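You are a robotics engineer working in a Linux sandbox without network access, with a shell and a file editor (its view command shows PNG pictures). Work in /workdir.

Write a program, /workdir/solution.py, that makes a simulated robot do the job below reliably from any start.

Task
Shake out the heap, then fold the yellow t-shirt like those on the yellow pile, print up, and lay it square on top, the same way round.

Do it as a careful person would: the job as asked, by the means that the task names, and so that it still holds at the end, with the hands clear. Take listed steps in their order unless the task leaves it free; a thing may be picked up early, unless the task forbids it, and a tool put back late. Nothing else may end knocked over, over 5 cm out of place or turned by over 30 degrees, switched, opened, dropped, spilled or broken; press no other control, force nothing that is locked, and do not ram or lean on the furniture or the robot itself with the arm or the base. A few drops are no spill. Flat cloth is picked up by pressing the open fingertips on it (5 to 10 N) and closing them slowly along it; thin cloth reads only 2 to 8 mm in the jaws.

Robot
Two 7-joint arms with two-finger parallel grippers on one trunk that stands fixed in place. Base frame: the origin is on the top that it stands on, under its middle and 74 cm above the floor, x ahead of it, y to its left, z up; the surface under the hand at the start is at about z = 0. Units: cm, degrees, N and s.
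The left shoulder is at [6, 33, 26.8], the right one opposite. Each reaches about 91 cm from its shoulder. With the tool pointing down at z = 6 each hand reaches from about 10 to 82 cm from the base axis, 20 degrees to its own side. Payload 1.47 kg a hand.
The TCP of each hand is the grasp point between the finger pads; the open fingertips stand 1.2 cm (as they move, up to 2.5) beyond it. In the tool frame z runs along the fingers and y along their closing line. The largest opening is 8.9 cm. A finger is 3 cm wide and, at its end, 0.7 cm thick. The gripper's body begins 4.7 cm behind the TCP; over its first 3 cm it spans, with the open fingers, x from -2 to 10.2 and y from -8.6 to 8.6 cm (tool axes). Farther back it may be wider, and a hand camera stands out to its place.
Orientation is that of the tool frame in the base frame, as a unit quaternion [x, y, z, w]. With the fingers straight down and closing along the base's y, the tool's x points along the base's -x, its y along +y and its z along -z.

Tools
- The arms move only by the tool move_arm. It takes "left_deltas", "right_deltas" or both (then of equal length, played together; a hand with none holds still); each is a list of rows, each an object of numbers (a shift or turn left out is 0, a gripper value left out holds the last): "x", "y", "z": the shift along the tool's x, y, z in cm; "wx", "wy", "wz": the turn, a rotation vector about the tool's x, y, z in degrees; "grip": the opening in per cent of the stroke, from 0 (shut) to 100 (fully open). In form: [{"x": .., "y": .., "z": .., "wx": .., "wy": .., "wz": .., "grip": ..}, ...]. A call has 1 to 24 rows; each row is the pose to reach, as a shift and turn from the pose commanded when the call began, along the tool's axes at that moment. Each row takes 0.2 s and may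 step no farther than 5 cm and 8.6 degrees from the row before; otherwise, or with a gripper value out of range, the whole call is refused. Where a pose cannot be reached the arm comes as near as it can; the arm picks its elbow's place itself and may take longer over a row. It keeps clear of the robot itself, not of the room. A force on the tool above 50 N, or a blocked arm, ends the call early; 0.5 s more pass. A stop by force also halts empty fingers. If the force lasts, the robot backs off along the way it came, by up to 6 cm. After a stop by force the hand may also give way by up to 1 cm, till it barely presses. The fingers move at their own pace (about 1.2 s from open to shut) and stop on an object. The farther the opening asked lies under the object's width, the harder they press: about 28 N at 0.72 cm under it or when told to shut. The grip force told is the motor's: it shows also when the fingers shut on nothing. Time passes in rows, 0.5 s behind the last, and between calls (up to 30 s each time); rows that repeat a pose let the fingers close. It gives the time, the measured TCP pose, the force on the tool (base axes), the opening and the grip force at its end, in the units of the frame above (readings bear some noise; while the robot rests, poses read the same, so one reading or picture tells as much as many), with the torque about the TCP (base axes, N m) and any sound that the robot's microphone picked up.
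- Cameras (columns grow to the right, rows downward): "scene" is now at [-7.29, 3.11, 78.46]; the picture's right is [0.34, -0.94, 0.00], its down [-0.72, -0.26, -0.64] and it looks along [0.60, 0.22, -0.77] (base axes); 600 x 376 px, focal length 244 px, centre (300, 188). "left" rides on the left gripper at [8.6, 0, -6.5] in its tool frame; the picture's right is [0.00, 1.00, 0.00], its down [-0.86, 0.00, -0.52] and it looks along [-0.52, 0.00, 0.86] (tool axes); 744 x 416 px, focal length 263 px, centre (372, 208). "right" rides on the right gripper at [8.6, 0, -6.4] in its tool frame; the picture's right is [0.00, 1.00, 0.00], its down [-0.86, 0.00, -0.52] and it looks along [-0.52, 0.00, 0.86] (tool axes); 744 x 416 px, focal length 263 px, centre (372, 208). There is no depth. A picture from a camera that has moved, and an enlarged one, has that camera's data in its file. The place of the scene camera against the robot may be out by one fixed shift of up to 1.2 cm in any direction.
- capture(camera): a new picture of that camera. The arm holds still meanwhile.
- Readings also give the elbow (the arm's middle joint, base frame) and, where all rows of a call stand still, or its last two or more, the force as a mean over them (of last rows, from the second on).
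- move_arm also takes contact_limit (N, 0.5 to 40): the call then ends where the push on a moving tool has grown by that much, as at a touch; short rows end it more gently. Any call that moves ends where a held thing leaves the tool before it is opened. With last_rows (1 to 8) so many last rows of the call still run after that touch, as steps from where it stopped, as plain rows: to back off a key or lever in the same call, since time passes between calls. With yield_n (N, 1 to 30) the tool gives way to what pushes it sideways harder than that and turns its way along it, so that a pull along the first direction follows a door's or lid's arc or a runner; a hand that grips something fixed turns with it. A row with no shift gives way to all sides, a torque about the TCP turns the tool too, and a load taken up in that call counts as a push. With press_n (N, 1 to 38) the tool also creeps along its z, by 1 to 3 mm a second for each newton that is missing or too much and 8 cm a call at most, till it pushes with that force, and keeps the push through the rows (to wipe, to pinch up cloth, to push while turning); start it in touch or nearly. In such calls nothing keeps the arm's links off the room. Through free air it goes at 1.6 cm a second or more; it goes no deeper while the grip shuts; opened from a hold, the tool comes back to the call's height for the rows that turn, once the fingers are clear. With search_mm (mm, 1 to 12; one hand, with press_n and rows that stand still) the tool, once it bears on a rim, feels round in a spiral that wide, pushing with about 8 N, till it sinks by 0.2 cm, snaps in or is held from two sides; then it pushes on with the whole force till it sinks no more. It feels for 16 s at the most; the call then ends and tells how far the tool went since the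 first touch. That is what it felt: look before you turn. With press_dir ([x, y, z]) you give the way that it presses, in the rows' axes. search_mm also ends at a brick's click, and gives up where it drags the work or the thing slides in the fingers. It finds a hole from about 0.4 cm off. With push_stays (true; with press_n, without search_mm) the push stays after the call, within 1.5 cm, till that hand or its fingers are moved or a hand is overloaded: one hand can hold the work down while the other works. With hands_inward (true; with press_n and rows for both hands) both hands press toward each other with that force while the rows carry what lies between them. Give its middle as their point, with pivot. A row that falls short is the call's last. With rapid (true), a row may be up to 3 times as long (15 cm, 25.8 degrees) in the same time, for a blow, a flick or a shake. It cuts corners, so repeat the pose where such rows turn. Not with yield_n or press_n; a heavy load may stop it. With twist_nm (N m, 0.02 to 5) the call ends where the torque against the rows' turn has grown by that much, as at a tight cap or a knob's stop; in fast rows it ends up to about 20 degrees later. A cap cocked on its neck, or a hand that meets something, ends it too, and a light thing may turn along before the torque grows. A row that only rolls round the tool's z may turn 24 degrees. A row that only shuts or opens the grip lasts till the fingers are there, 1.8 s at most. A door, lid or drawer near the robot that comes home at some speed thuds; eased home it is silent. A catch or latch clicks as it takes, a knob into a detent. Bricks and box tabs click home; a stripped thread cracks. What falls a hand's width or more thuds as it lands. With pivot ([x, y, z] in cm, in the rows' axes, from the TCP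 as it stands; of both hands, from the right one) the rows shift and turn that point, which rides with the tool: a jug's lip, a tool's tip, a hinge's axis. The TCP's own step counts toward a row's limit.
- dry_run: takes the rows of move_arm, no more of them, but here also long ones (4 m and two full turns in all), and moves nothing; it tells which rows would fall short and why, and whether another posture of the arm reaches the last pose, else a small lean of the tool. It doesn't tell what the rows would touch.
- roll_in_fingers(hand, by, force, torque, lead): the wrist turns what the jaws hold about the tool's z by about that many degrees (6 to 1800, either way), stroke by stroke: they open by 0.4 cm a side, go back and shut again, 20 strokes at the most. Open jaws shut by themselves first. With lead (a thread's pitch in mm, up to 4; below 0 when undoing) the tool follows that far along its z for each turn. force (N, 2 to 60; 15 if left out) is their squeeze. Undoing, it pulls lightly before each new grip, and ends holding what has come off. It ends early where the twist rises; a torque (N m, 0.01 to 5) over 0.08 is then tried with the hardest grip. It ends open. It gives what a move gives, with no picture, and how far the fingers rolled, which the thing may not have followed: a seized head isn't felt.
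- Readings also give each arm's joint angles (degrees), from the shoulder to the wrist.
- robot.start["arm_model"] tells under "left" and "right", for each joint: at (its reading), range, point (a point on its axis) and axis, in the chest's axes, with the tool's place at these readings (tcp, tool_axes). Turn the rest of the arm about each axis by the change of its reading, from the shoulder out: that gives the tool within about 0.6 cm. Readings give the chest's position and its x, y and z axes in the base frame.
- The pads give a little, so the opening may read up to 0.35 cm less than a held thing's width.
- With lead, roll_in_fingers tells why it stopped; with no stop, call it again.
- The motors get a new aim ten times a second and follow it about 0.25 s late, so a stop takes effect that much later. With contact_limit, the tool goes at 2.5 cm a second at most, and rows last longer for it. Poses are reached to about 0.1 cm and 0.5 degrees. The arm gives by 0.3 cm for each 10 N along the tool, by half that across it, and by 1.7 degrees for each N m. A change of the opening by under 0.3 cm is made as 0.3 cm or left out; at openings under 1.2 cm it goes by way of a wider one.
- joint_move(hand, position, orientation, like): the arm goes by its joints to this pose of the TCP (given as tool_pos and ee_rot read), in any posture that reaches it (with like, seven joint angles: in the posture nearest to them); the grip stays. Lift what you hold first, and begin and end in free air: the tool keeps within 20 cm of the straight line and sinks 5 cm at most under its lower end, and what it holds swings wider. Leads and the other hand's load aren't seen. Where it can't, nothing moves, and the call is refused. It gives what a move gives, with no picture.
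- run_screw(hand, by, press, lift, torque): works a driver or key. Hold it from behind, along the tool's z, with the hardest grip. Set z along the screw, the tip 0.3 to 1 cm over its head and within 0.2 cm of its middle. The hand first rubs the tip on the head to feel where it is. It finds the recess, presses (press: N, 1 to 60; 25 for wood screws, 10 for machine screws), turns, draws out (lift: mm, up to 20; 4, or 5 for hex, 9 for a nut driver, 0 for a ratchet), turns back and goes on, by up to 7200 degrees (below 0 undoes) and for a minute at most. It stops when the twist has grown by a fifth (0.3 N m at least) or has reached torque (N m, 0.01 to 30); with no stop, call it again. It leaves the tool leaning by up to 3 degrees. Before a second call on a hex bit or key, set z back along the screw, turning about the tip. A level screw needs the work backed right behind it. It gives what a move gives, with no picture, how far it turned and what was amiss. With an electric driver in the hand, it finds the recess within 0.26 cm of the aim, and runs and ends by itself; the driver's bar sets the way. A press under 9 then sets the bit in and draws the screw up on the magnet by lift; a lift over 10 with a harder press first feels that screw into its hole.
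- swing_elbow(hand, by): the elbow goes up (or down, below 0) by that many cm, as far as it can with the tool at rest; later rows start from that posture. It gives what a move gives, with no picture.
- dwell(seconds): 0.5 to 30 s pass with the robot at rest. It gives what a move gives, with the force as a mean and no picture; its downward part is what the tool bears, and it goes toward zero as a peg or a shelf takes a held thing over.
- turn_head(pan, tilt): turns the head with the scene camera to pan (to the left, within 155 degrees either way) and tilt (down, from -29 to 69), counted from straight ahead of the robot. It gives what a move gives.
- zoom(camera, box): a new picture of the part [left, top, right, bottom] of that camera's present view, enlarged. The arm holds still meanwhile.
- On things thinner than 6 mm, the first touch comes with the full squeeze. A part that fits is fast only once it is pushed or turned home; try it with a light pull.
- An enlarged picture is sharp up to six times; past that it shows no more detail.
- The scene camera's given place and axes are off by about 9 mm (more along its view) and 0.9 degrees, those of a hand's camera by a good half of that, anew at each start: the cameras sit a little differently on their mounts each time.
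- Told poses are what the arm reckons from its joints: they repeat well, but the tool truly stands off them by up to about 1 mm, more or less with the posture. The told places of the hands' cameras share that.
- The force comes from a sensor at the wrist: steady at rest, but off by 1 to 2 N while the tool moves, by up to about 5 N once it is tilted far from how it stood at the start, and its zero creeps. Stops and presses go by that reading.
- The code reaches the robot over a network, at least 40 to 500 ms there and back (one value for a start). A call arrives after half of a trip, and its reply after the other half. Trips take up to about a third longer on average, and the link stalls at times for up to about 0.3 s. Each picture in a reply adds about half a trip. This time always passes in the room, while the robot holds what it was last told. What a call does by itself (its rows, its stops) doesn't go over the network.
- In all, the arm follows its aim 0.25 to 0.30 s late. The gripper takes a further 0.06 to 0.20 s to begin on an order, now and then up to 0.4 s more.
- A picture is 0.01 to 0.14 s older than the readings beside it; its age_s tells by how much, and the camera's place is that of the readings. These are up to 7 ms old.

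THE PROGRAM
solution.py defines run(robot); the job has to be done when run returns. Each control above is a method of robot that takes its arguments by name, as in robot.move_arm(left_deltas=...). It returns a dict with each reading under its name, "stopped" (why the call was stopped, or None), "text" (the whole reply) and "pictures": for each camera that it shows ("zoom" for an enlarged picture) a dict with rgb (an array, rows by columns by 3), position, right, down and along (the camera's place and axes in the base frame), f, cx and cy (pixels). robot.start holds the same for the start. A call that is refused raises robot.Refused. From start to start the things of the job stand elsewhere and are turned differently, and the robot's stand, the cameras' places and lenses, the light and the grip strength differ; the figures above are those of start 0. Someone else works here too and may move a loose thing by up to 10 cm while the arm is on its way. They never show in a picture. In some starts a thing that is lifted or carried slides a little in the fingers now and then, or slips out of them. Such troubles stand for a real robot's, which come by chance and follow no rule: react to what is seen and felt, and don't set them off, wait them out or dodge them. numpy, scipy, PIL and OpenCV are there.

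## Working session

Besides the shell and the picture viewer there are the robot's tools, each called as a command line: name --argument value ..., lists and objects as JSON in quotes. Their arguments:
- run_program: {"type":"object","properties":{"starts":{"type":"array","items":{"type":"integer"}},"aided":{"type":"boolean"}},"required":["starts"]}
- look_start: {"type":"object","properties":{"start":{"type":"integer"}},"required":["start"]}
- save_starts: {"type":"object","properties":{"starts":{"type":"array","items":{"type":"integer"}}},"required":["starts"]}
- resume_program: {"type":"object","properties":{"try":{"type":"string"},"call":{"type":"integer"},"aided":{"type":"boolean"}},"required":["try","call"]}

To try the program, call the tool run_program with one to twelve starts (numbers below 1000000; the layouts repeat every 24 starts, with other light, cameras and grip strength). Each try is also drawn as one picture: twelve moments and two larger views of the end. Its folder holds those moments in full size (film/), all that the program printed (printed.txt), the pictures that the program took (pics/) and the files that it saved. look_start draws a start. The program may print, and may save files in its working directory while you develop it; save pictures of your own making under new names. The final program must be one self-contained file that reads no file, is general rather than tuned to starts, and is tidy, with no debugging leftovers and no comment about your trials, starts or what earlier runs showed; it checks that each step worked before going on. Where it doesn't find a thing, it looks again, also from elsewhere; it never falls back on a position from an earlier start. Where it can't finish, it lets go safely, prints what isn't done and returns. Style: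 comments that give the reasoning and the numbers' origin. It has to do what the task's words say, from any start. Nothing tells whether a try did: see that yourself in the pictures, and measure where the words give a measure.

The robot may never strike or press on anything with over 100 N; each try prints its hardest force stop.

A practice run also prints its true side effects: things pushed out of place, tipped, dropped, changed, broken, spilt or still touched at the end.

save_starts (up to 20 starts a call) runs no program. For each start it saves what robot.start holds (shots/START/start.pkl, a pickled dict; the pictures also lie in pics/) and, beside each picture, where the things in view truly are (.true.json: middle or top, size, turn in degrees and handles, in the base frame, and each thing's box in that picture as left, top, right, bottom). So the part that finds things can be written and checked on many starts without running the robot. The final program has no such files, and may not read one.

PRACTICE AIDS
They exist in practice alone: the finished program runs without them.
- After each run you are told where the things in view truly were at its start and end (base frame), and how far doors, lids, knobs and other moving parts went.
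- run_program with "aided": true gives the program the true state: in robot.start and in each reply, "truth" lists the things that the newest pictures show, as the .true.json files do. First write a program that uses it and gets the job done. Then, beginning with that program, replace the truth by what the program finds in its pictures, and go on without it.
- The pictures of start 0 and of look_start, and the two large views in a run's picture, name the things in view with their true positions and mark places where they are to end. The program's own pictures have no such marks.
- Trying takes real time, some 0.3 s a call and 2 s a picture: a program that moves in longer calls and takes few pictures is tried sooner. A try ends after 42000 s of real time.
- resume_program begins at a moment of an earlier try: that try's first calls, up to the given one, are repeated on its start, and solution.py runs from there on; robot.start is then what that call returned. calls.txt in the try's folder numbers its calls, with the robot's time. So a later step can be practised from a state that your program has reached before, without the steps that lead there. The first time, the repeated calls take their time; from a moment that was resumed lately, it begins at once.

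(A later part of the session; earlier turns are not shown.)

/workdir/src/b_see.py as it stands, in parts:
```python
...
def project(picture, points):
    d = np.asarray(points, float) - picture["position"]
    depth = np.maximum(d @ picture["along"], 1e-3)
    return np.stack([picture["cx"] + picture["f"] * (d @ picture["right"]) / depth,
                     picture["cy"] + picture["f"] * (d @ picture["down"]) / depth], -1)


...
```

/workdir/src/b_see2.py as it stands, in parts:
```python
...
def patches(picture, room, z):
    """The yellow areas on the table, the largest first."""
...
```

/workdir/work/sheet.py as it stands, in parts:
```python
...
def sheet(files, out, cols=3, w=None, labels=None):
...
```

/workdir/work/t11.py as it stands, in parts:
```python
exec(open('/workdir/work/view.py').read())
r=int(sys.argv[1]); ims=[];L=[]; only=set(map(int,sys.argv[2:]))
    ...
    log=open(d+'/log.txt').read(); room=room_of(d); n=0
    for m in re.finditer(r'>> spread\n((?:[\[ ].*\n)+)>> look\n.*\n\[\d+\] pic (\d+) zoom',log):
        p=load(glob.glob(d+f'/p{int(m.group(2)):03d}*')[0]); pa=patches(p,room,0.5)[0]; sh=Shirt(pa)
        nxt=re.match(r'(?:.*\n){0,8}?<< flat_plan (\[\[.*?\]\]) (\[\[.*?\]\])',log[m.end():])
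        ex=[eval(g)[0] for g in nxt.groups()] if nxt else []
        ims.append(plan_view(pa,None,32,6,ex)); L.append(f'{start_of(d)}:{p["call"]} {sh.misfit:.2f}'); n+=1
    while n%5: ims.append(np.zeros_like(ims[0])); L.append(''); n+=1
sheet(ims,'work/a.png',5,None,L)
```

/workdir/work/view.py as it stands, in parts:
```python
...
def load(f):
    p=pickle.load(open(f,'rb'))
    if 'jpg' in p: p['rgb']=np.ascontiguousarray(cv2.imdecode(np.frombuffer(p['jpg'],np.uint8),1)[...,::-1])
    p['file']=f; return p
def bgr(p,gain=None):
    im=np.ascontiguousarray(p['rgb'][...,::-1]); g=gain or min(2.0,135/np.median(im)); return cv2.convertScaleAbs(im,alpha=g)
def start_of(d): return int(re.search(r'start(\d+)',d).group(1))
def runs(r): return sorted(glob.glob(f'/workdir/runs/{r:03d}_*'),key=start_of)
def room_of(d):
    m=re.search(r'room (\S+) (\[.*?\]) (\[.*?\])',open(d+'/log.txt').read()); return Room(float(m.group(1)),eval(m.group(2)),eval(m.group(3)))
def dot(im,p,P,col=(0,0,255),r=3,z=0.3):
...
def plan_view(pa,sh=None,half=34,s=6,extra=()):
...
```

View /workdir/work/a1.png

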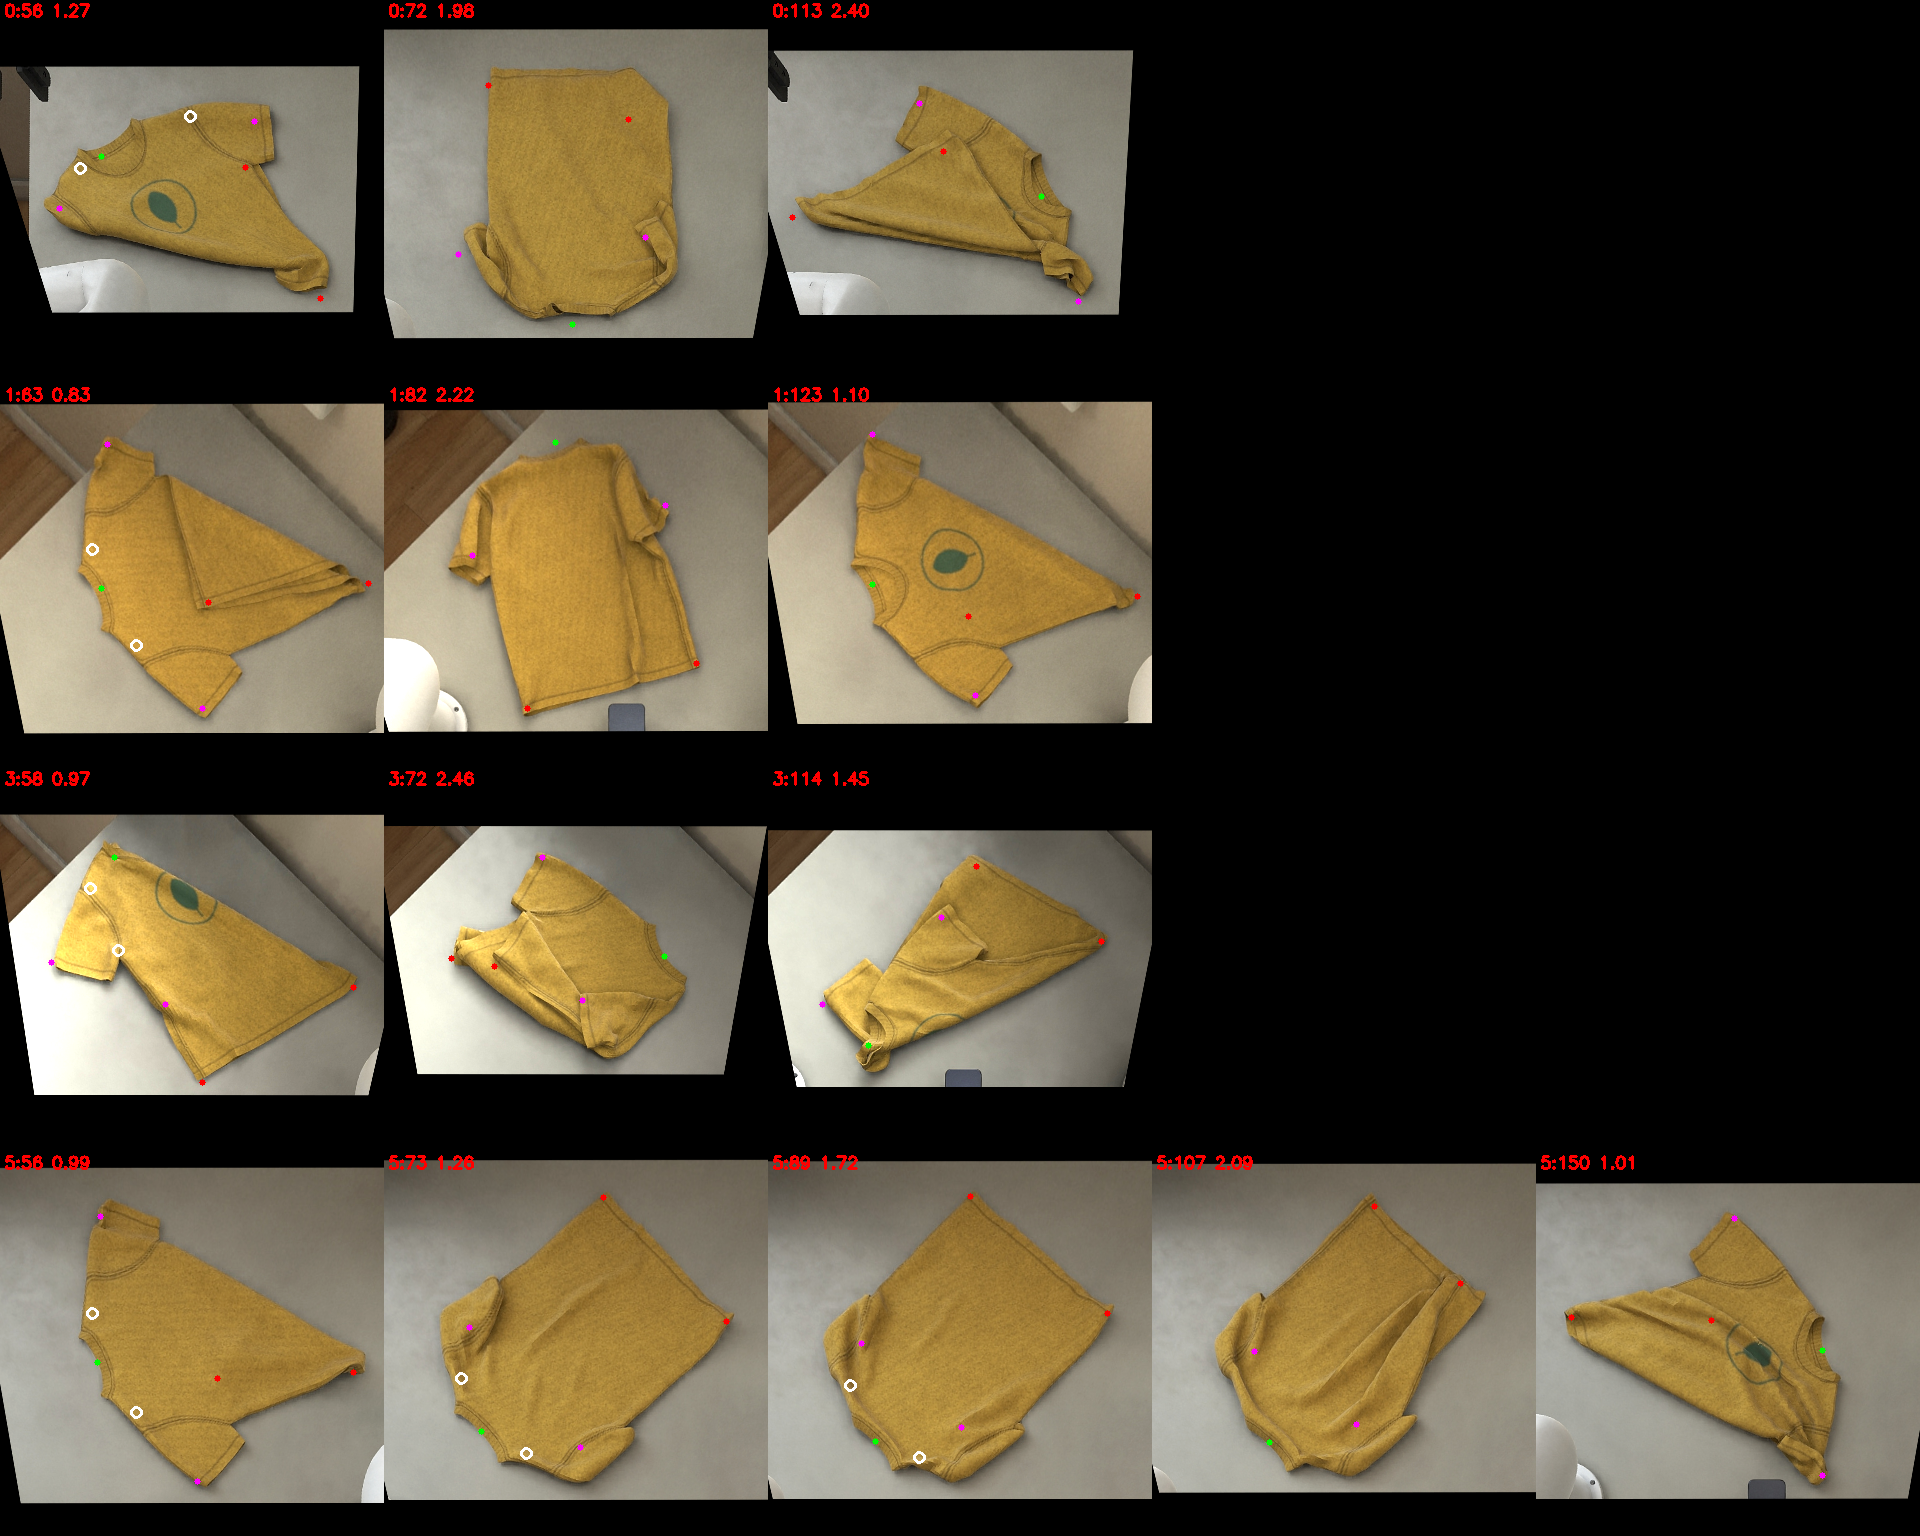

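View /workdir/work/a2.png

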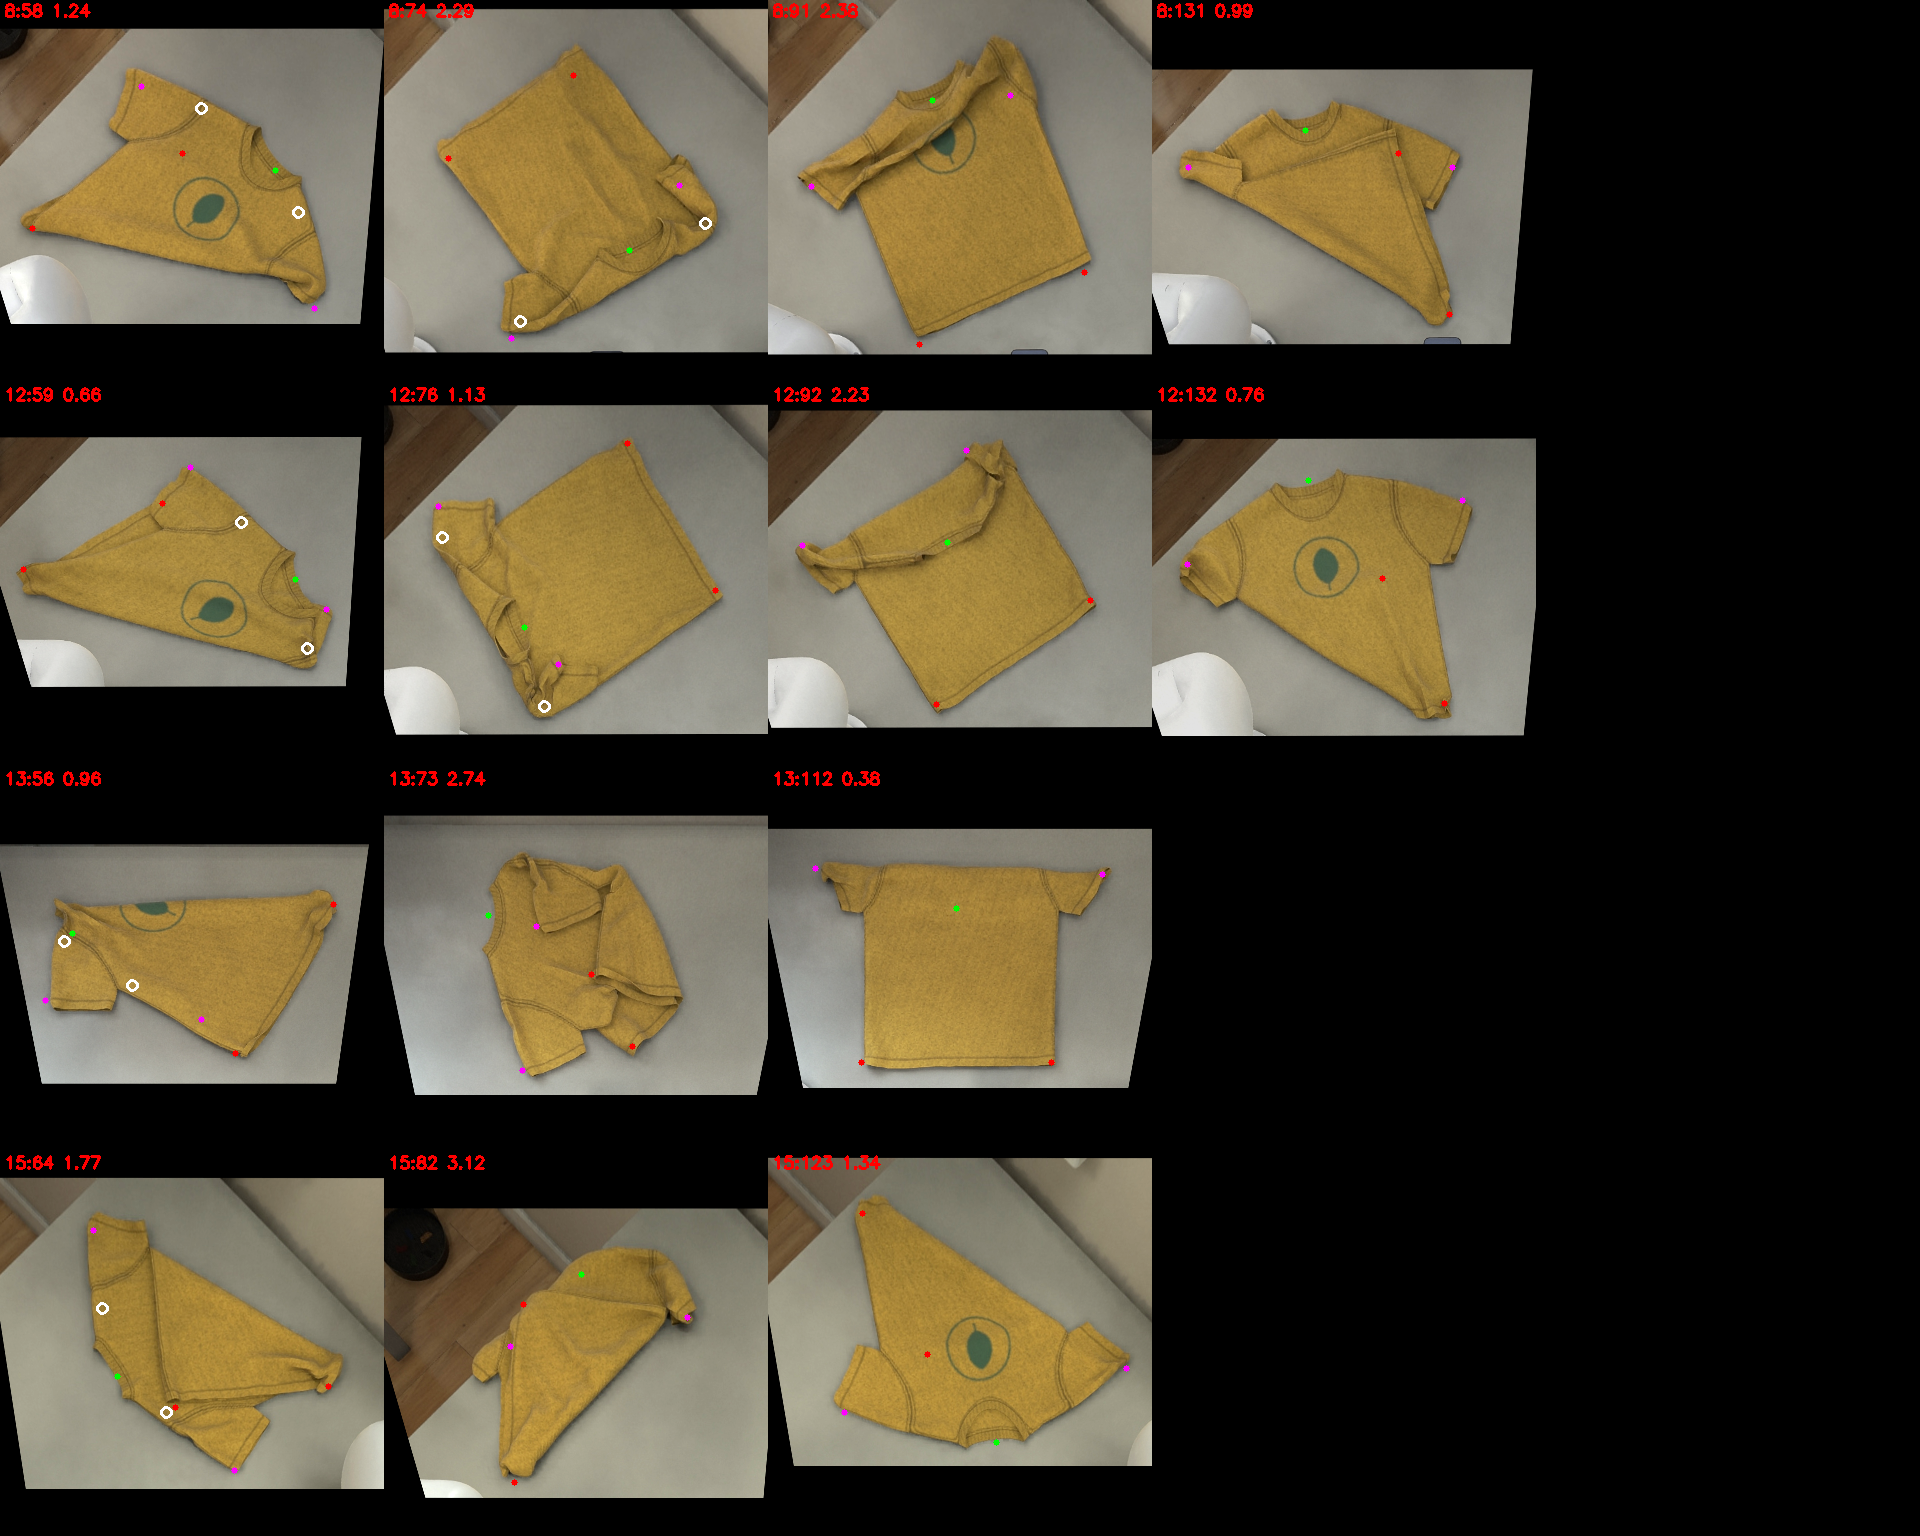

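View /workdir/work/a3.png

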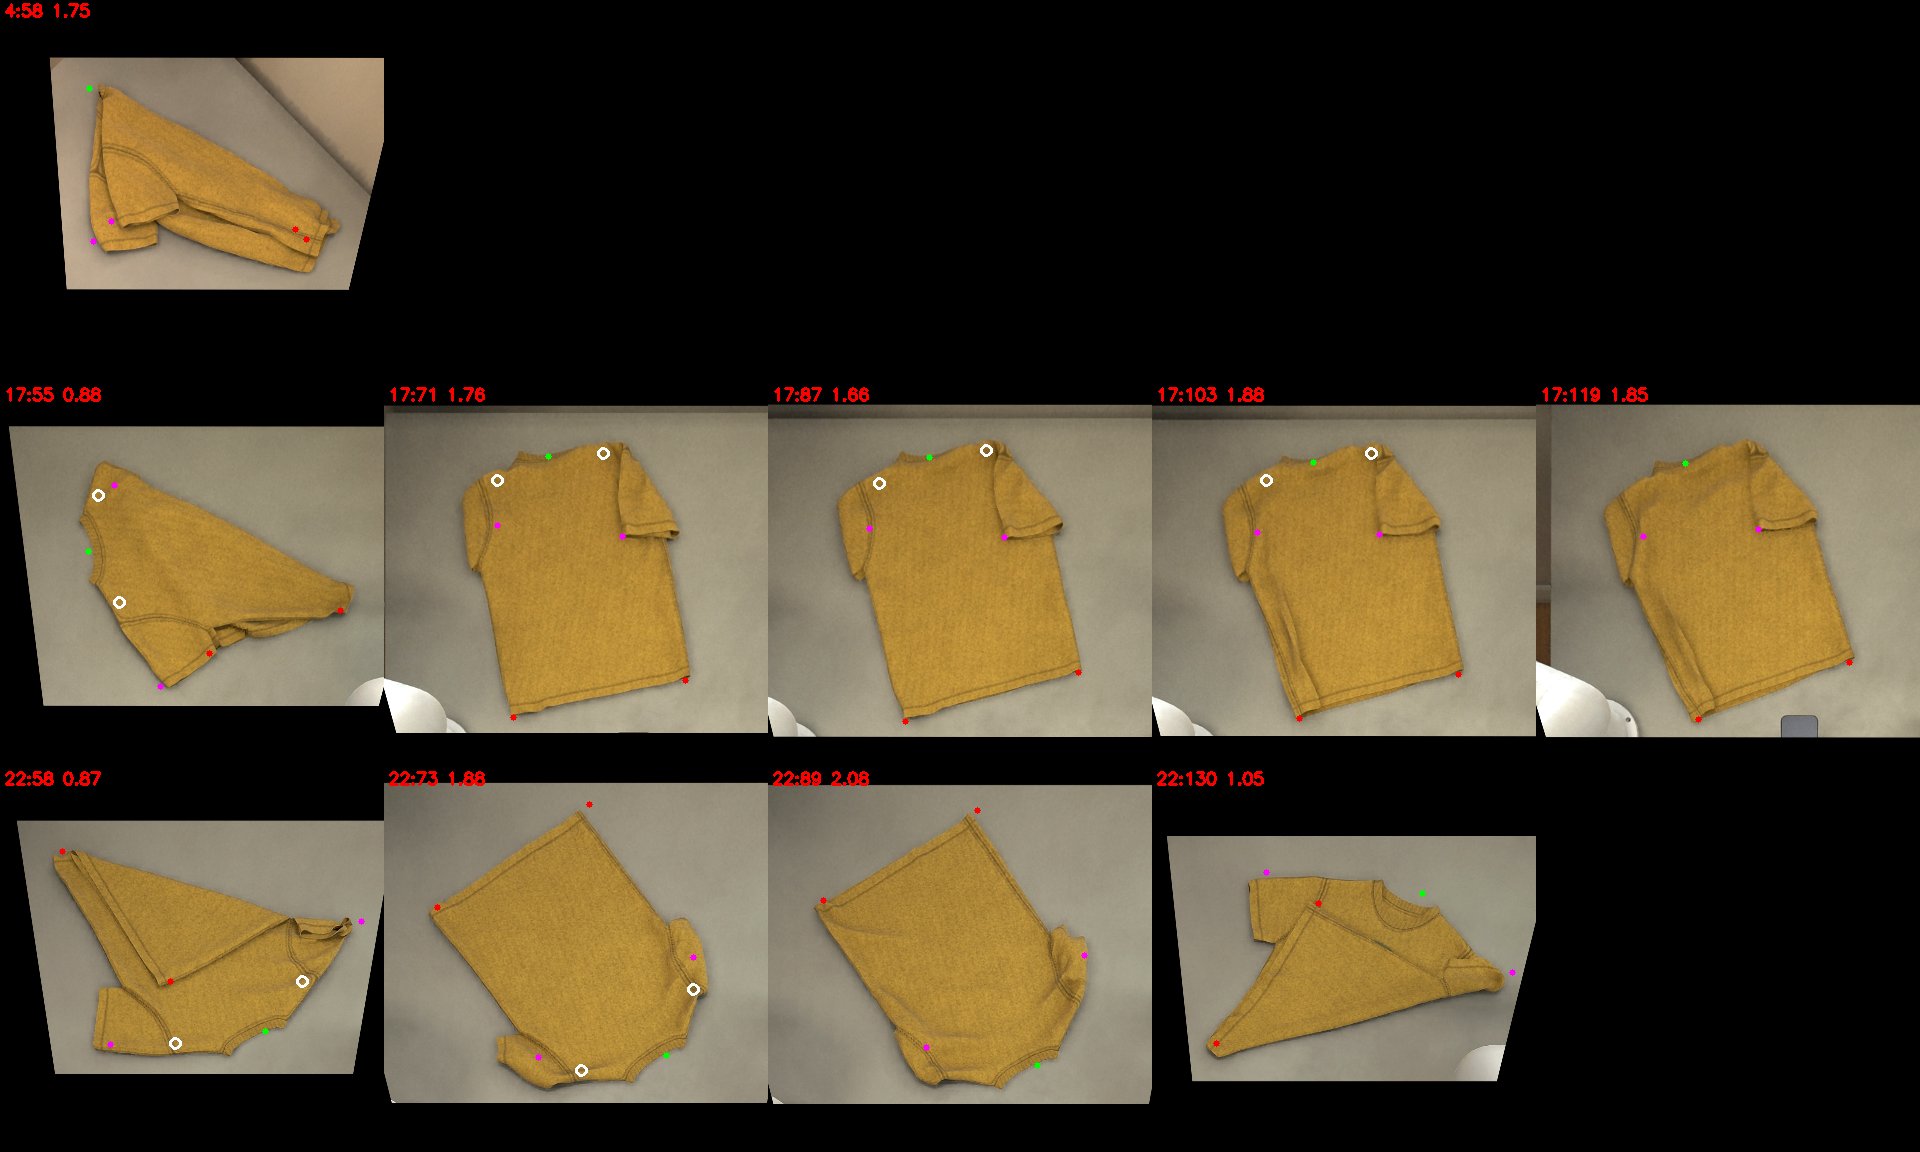

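```bash
cd /workdir; cat > work/t12.py <<'E'
exec(open('/workdir/work/view.py').read())
r=int(sys.argv[1]); ims=[];L=[]; only=set(map(int,sys.argv[2:]))
for d in runs(r):
    if only and start_of(d) not in only: continue
    log=open(d+'/log.txt').read(); room=room_of(d); n=0
    for m in re.finditer(r'>> spread\n((?:[\[ ].*\n)+)>> look\n.*\n\[\d+\] pic (\d+) zoom',log):
        p=load(glob.glob(d+f'/p{int(m.group(2)):03d}*')[0]); pa=patches(p,room,0.5)[0]
        last=[l for l in m.group(1).split('\n') if re.search(r'L \d+ \[[^\]]*\] w 0\.[1-9]',l)]
        ex=[eval(g) for g in re.findall(r'[LR] \d+ (\[[^\]]*\]) w',last[-1])] if last else []
        ims.append(plan_view(pa,None,32,5,ex)); L.append(f'{start_of(d)}:{p["call"]}'); n+=1
sheet(ims,'work/a.png',6,None,L)
E
python3 work/t12.py 10
```

```text
(no output)
```

View /workdir/work/a.png

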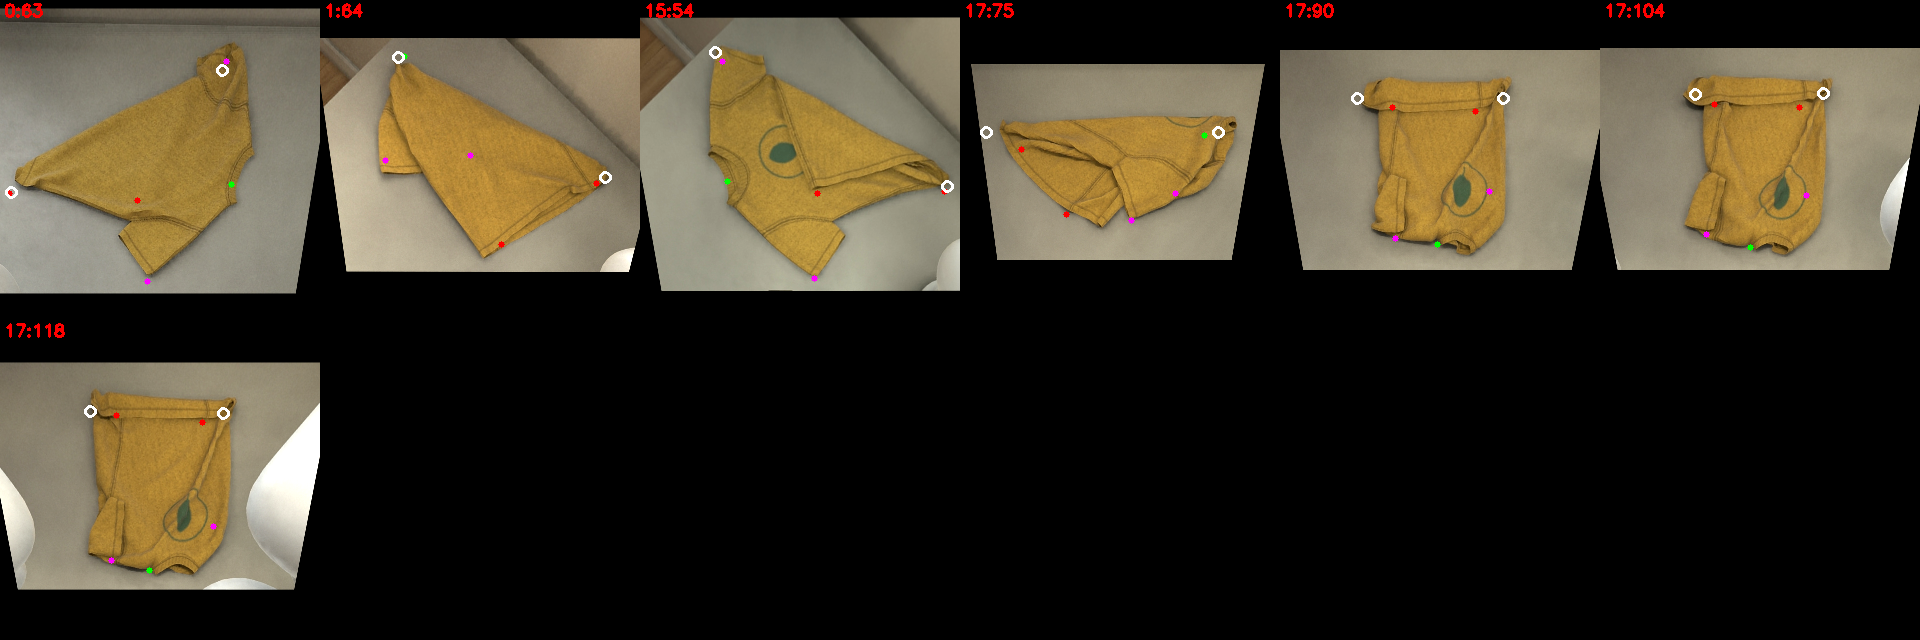

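```bash
cd /workdir; cat > work/t13.py <<'E'
exec(open('/workdir/work/view.py').read())
ims=[];L=[]
for d in runs(11):
    fs=sorted(glob.glob(d+'/p*_spread_scene.pkl'))
    for f in fs[1:3]:
        p=load(f); r=p['reading']; c=project(p,(np.array(r['left_tool_pos'])+r['right_tool_pos'])/2-(0,0,18)).astype(int)
        im=cv2.copyMakeBorder(bgr(p),200,200,200,200,0)[c[1]+200-120:c[1]+200+120,c[0]+200-130:c[0]+200+130]
        ims.append(cv2.resize(im,None,fx=1.4,fy=1.4,interpolation=cv2.INTER_CUBIC)); L.append(f'{start_of(d)}:{p["call"]}')
sheet(ims,'work/a.png',5,None,L)
E
python3 work/t13.py; grep "realign\|RECOVER\|>> \(take\|trail\|spread\)" runs/011_start18/log.txt | cut -c1-100; cat runs/011_start*/log.txt | grep realign | awk '{print $NF}' | sort -n | head -20 | tr '\n' ' '
```

```text
>> take
   realign [55.4, 19.2] [0.0, 0.0] 1.0
>> trail
>> take
   realign [48.7, -6.6] [-3.5, 1.5] 1.0
>> trail
>> spread_plan
>> take
   realign [67.5, 3.3] [-4.5, 0.8] 1.0
   RECOVER the cloth is not where it was seen
>> take
   realign [47.0, -39.3] [-3.0, 2.5] 1.0
>> trail
>> take
   realign [65.4, 5.3] [-4.2, 0.8] 1.0
   RECOVER the cloth is not where it was seen
>> take
   realign [65.3, 5.4] [-3.8, 0.8] 1.0
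>> trail
>> take
   realign [60.1, 8.0] [-4.5, 0.8] 1.0
   RECOVER the cloth is not where it was seen
>> take
   realign [41.6, -35.7] [-3.0, 2.8] 1.0
>> trail
>> take
   realign [51.3, 5.8] [-4.0, 0.8] 1.0
>> trail
>> spread_plan
>> take
   realign [66.1, -7.6] [-4.2, 1.2] 1.0
   RECOVER the cloth is not where it was seen
1.0 1.0 1.0 1.0 1.0 1.0 1.0 1.0 1.0 1.0 1.0 1.0 1.0 1.0 1.0 1.0 1.0 1.0 1.0 1.0 
```

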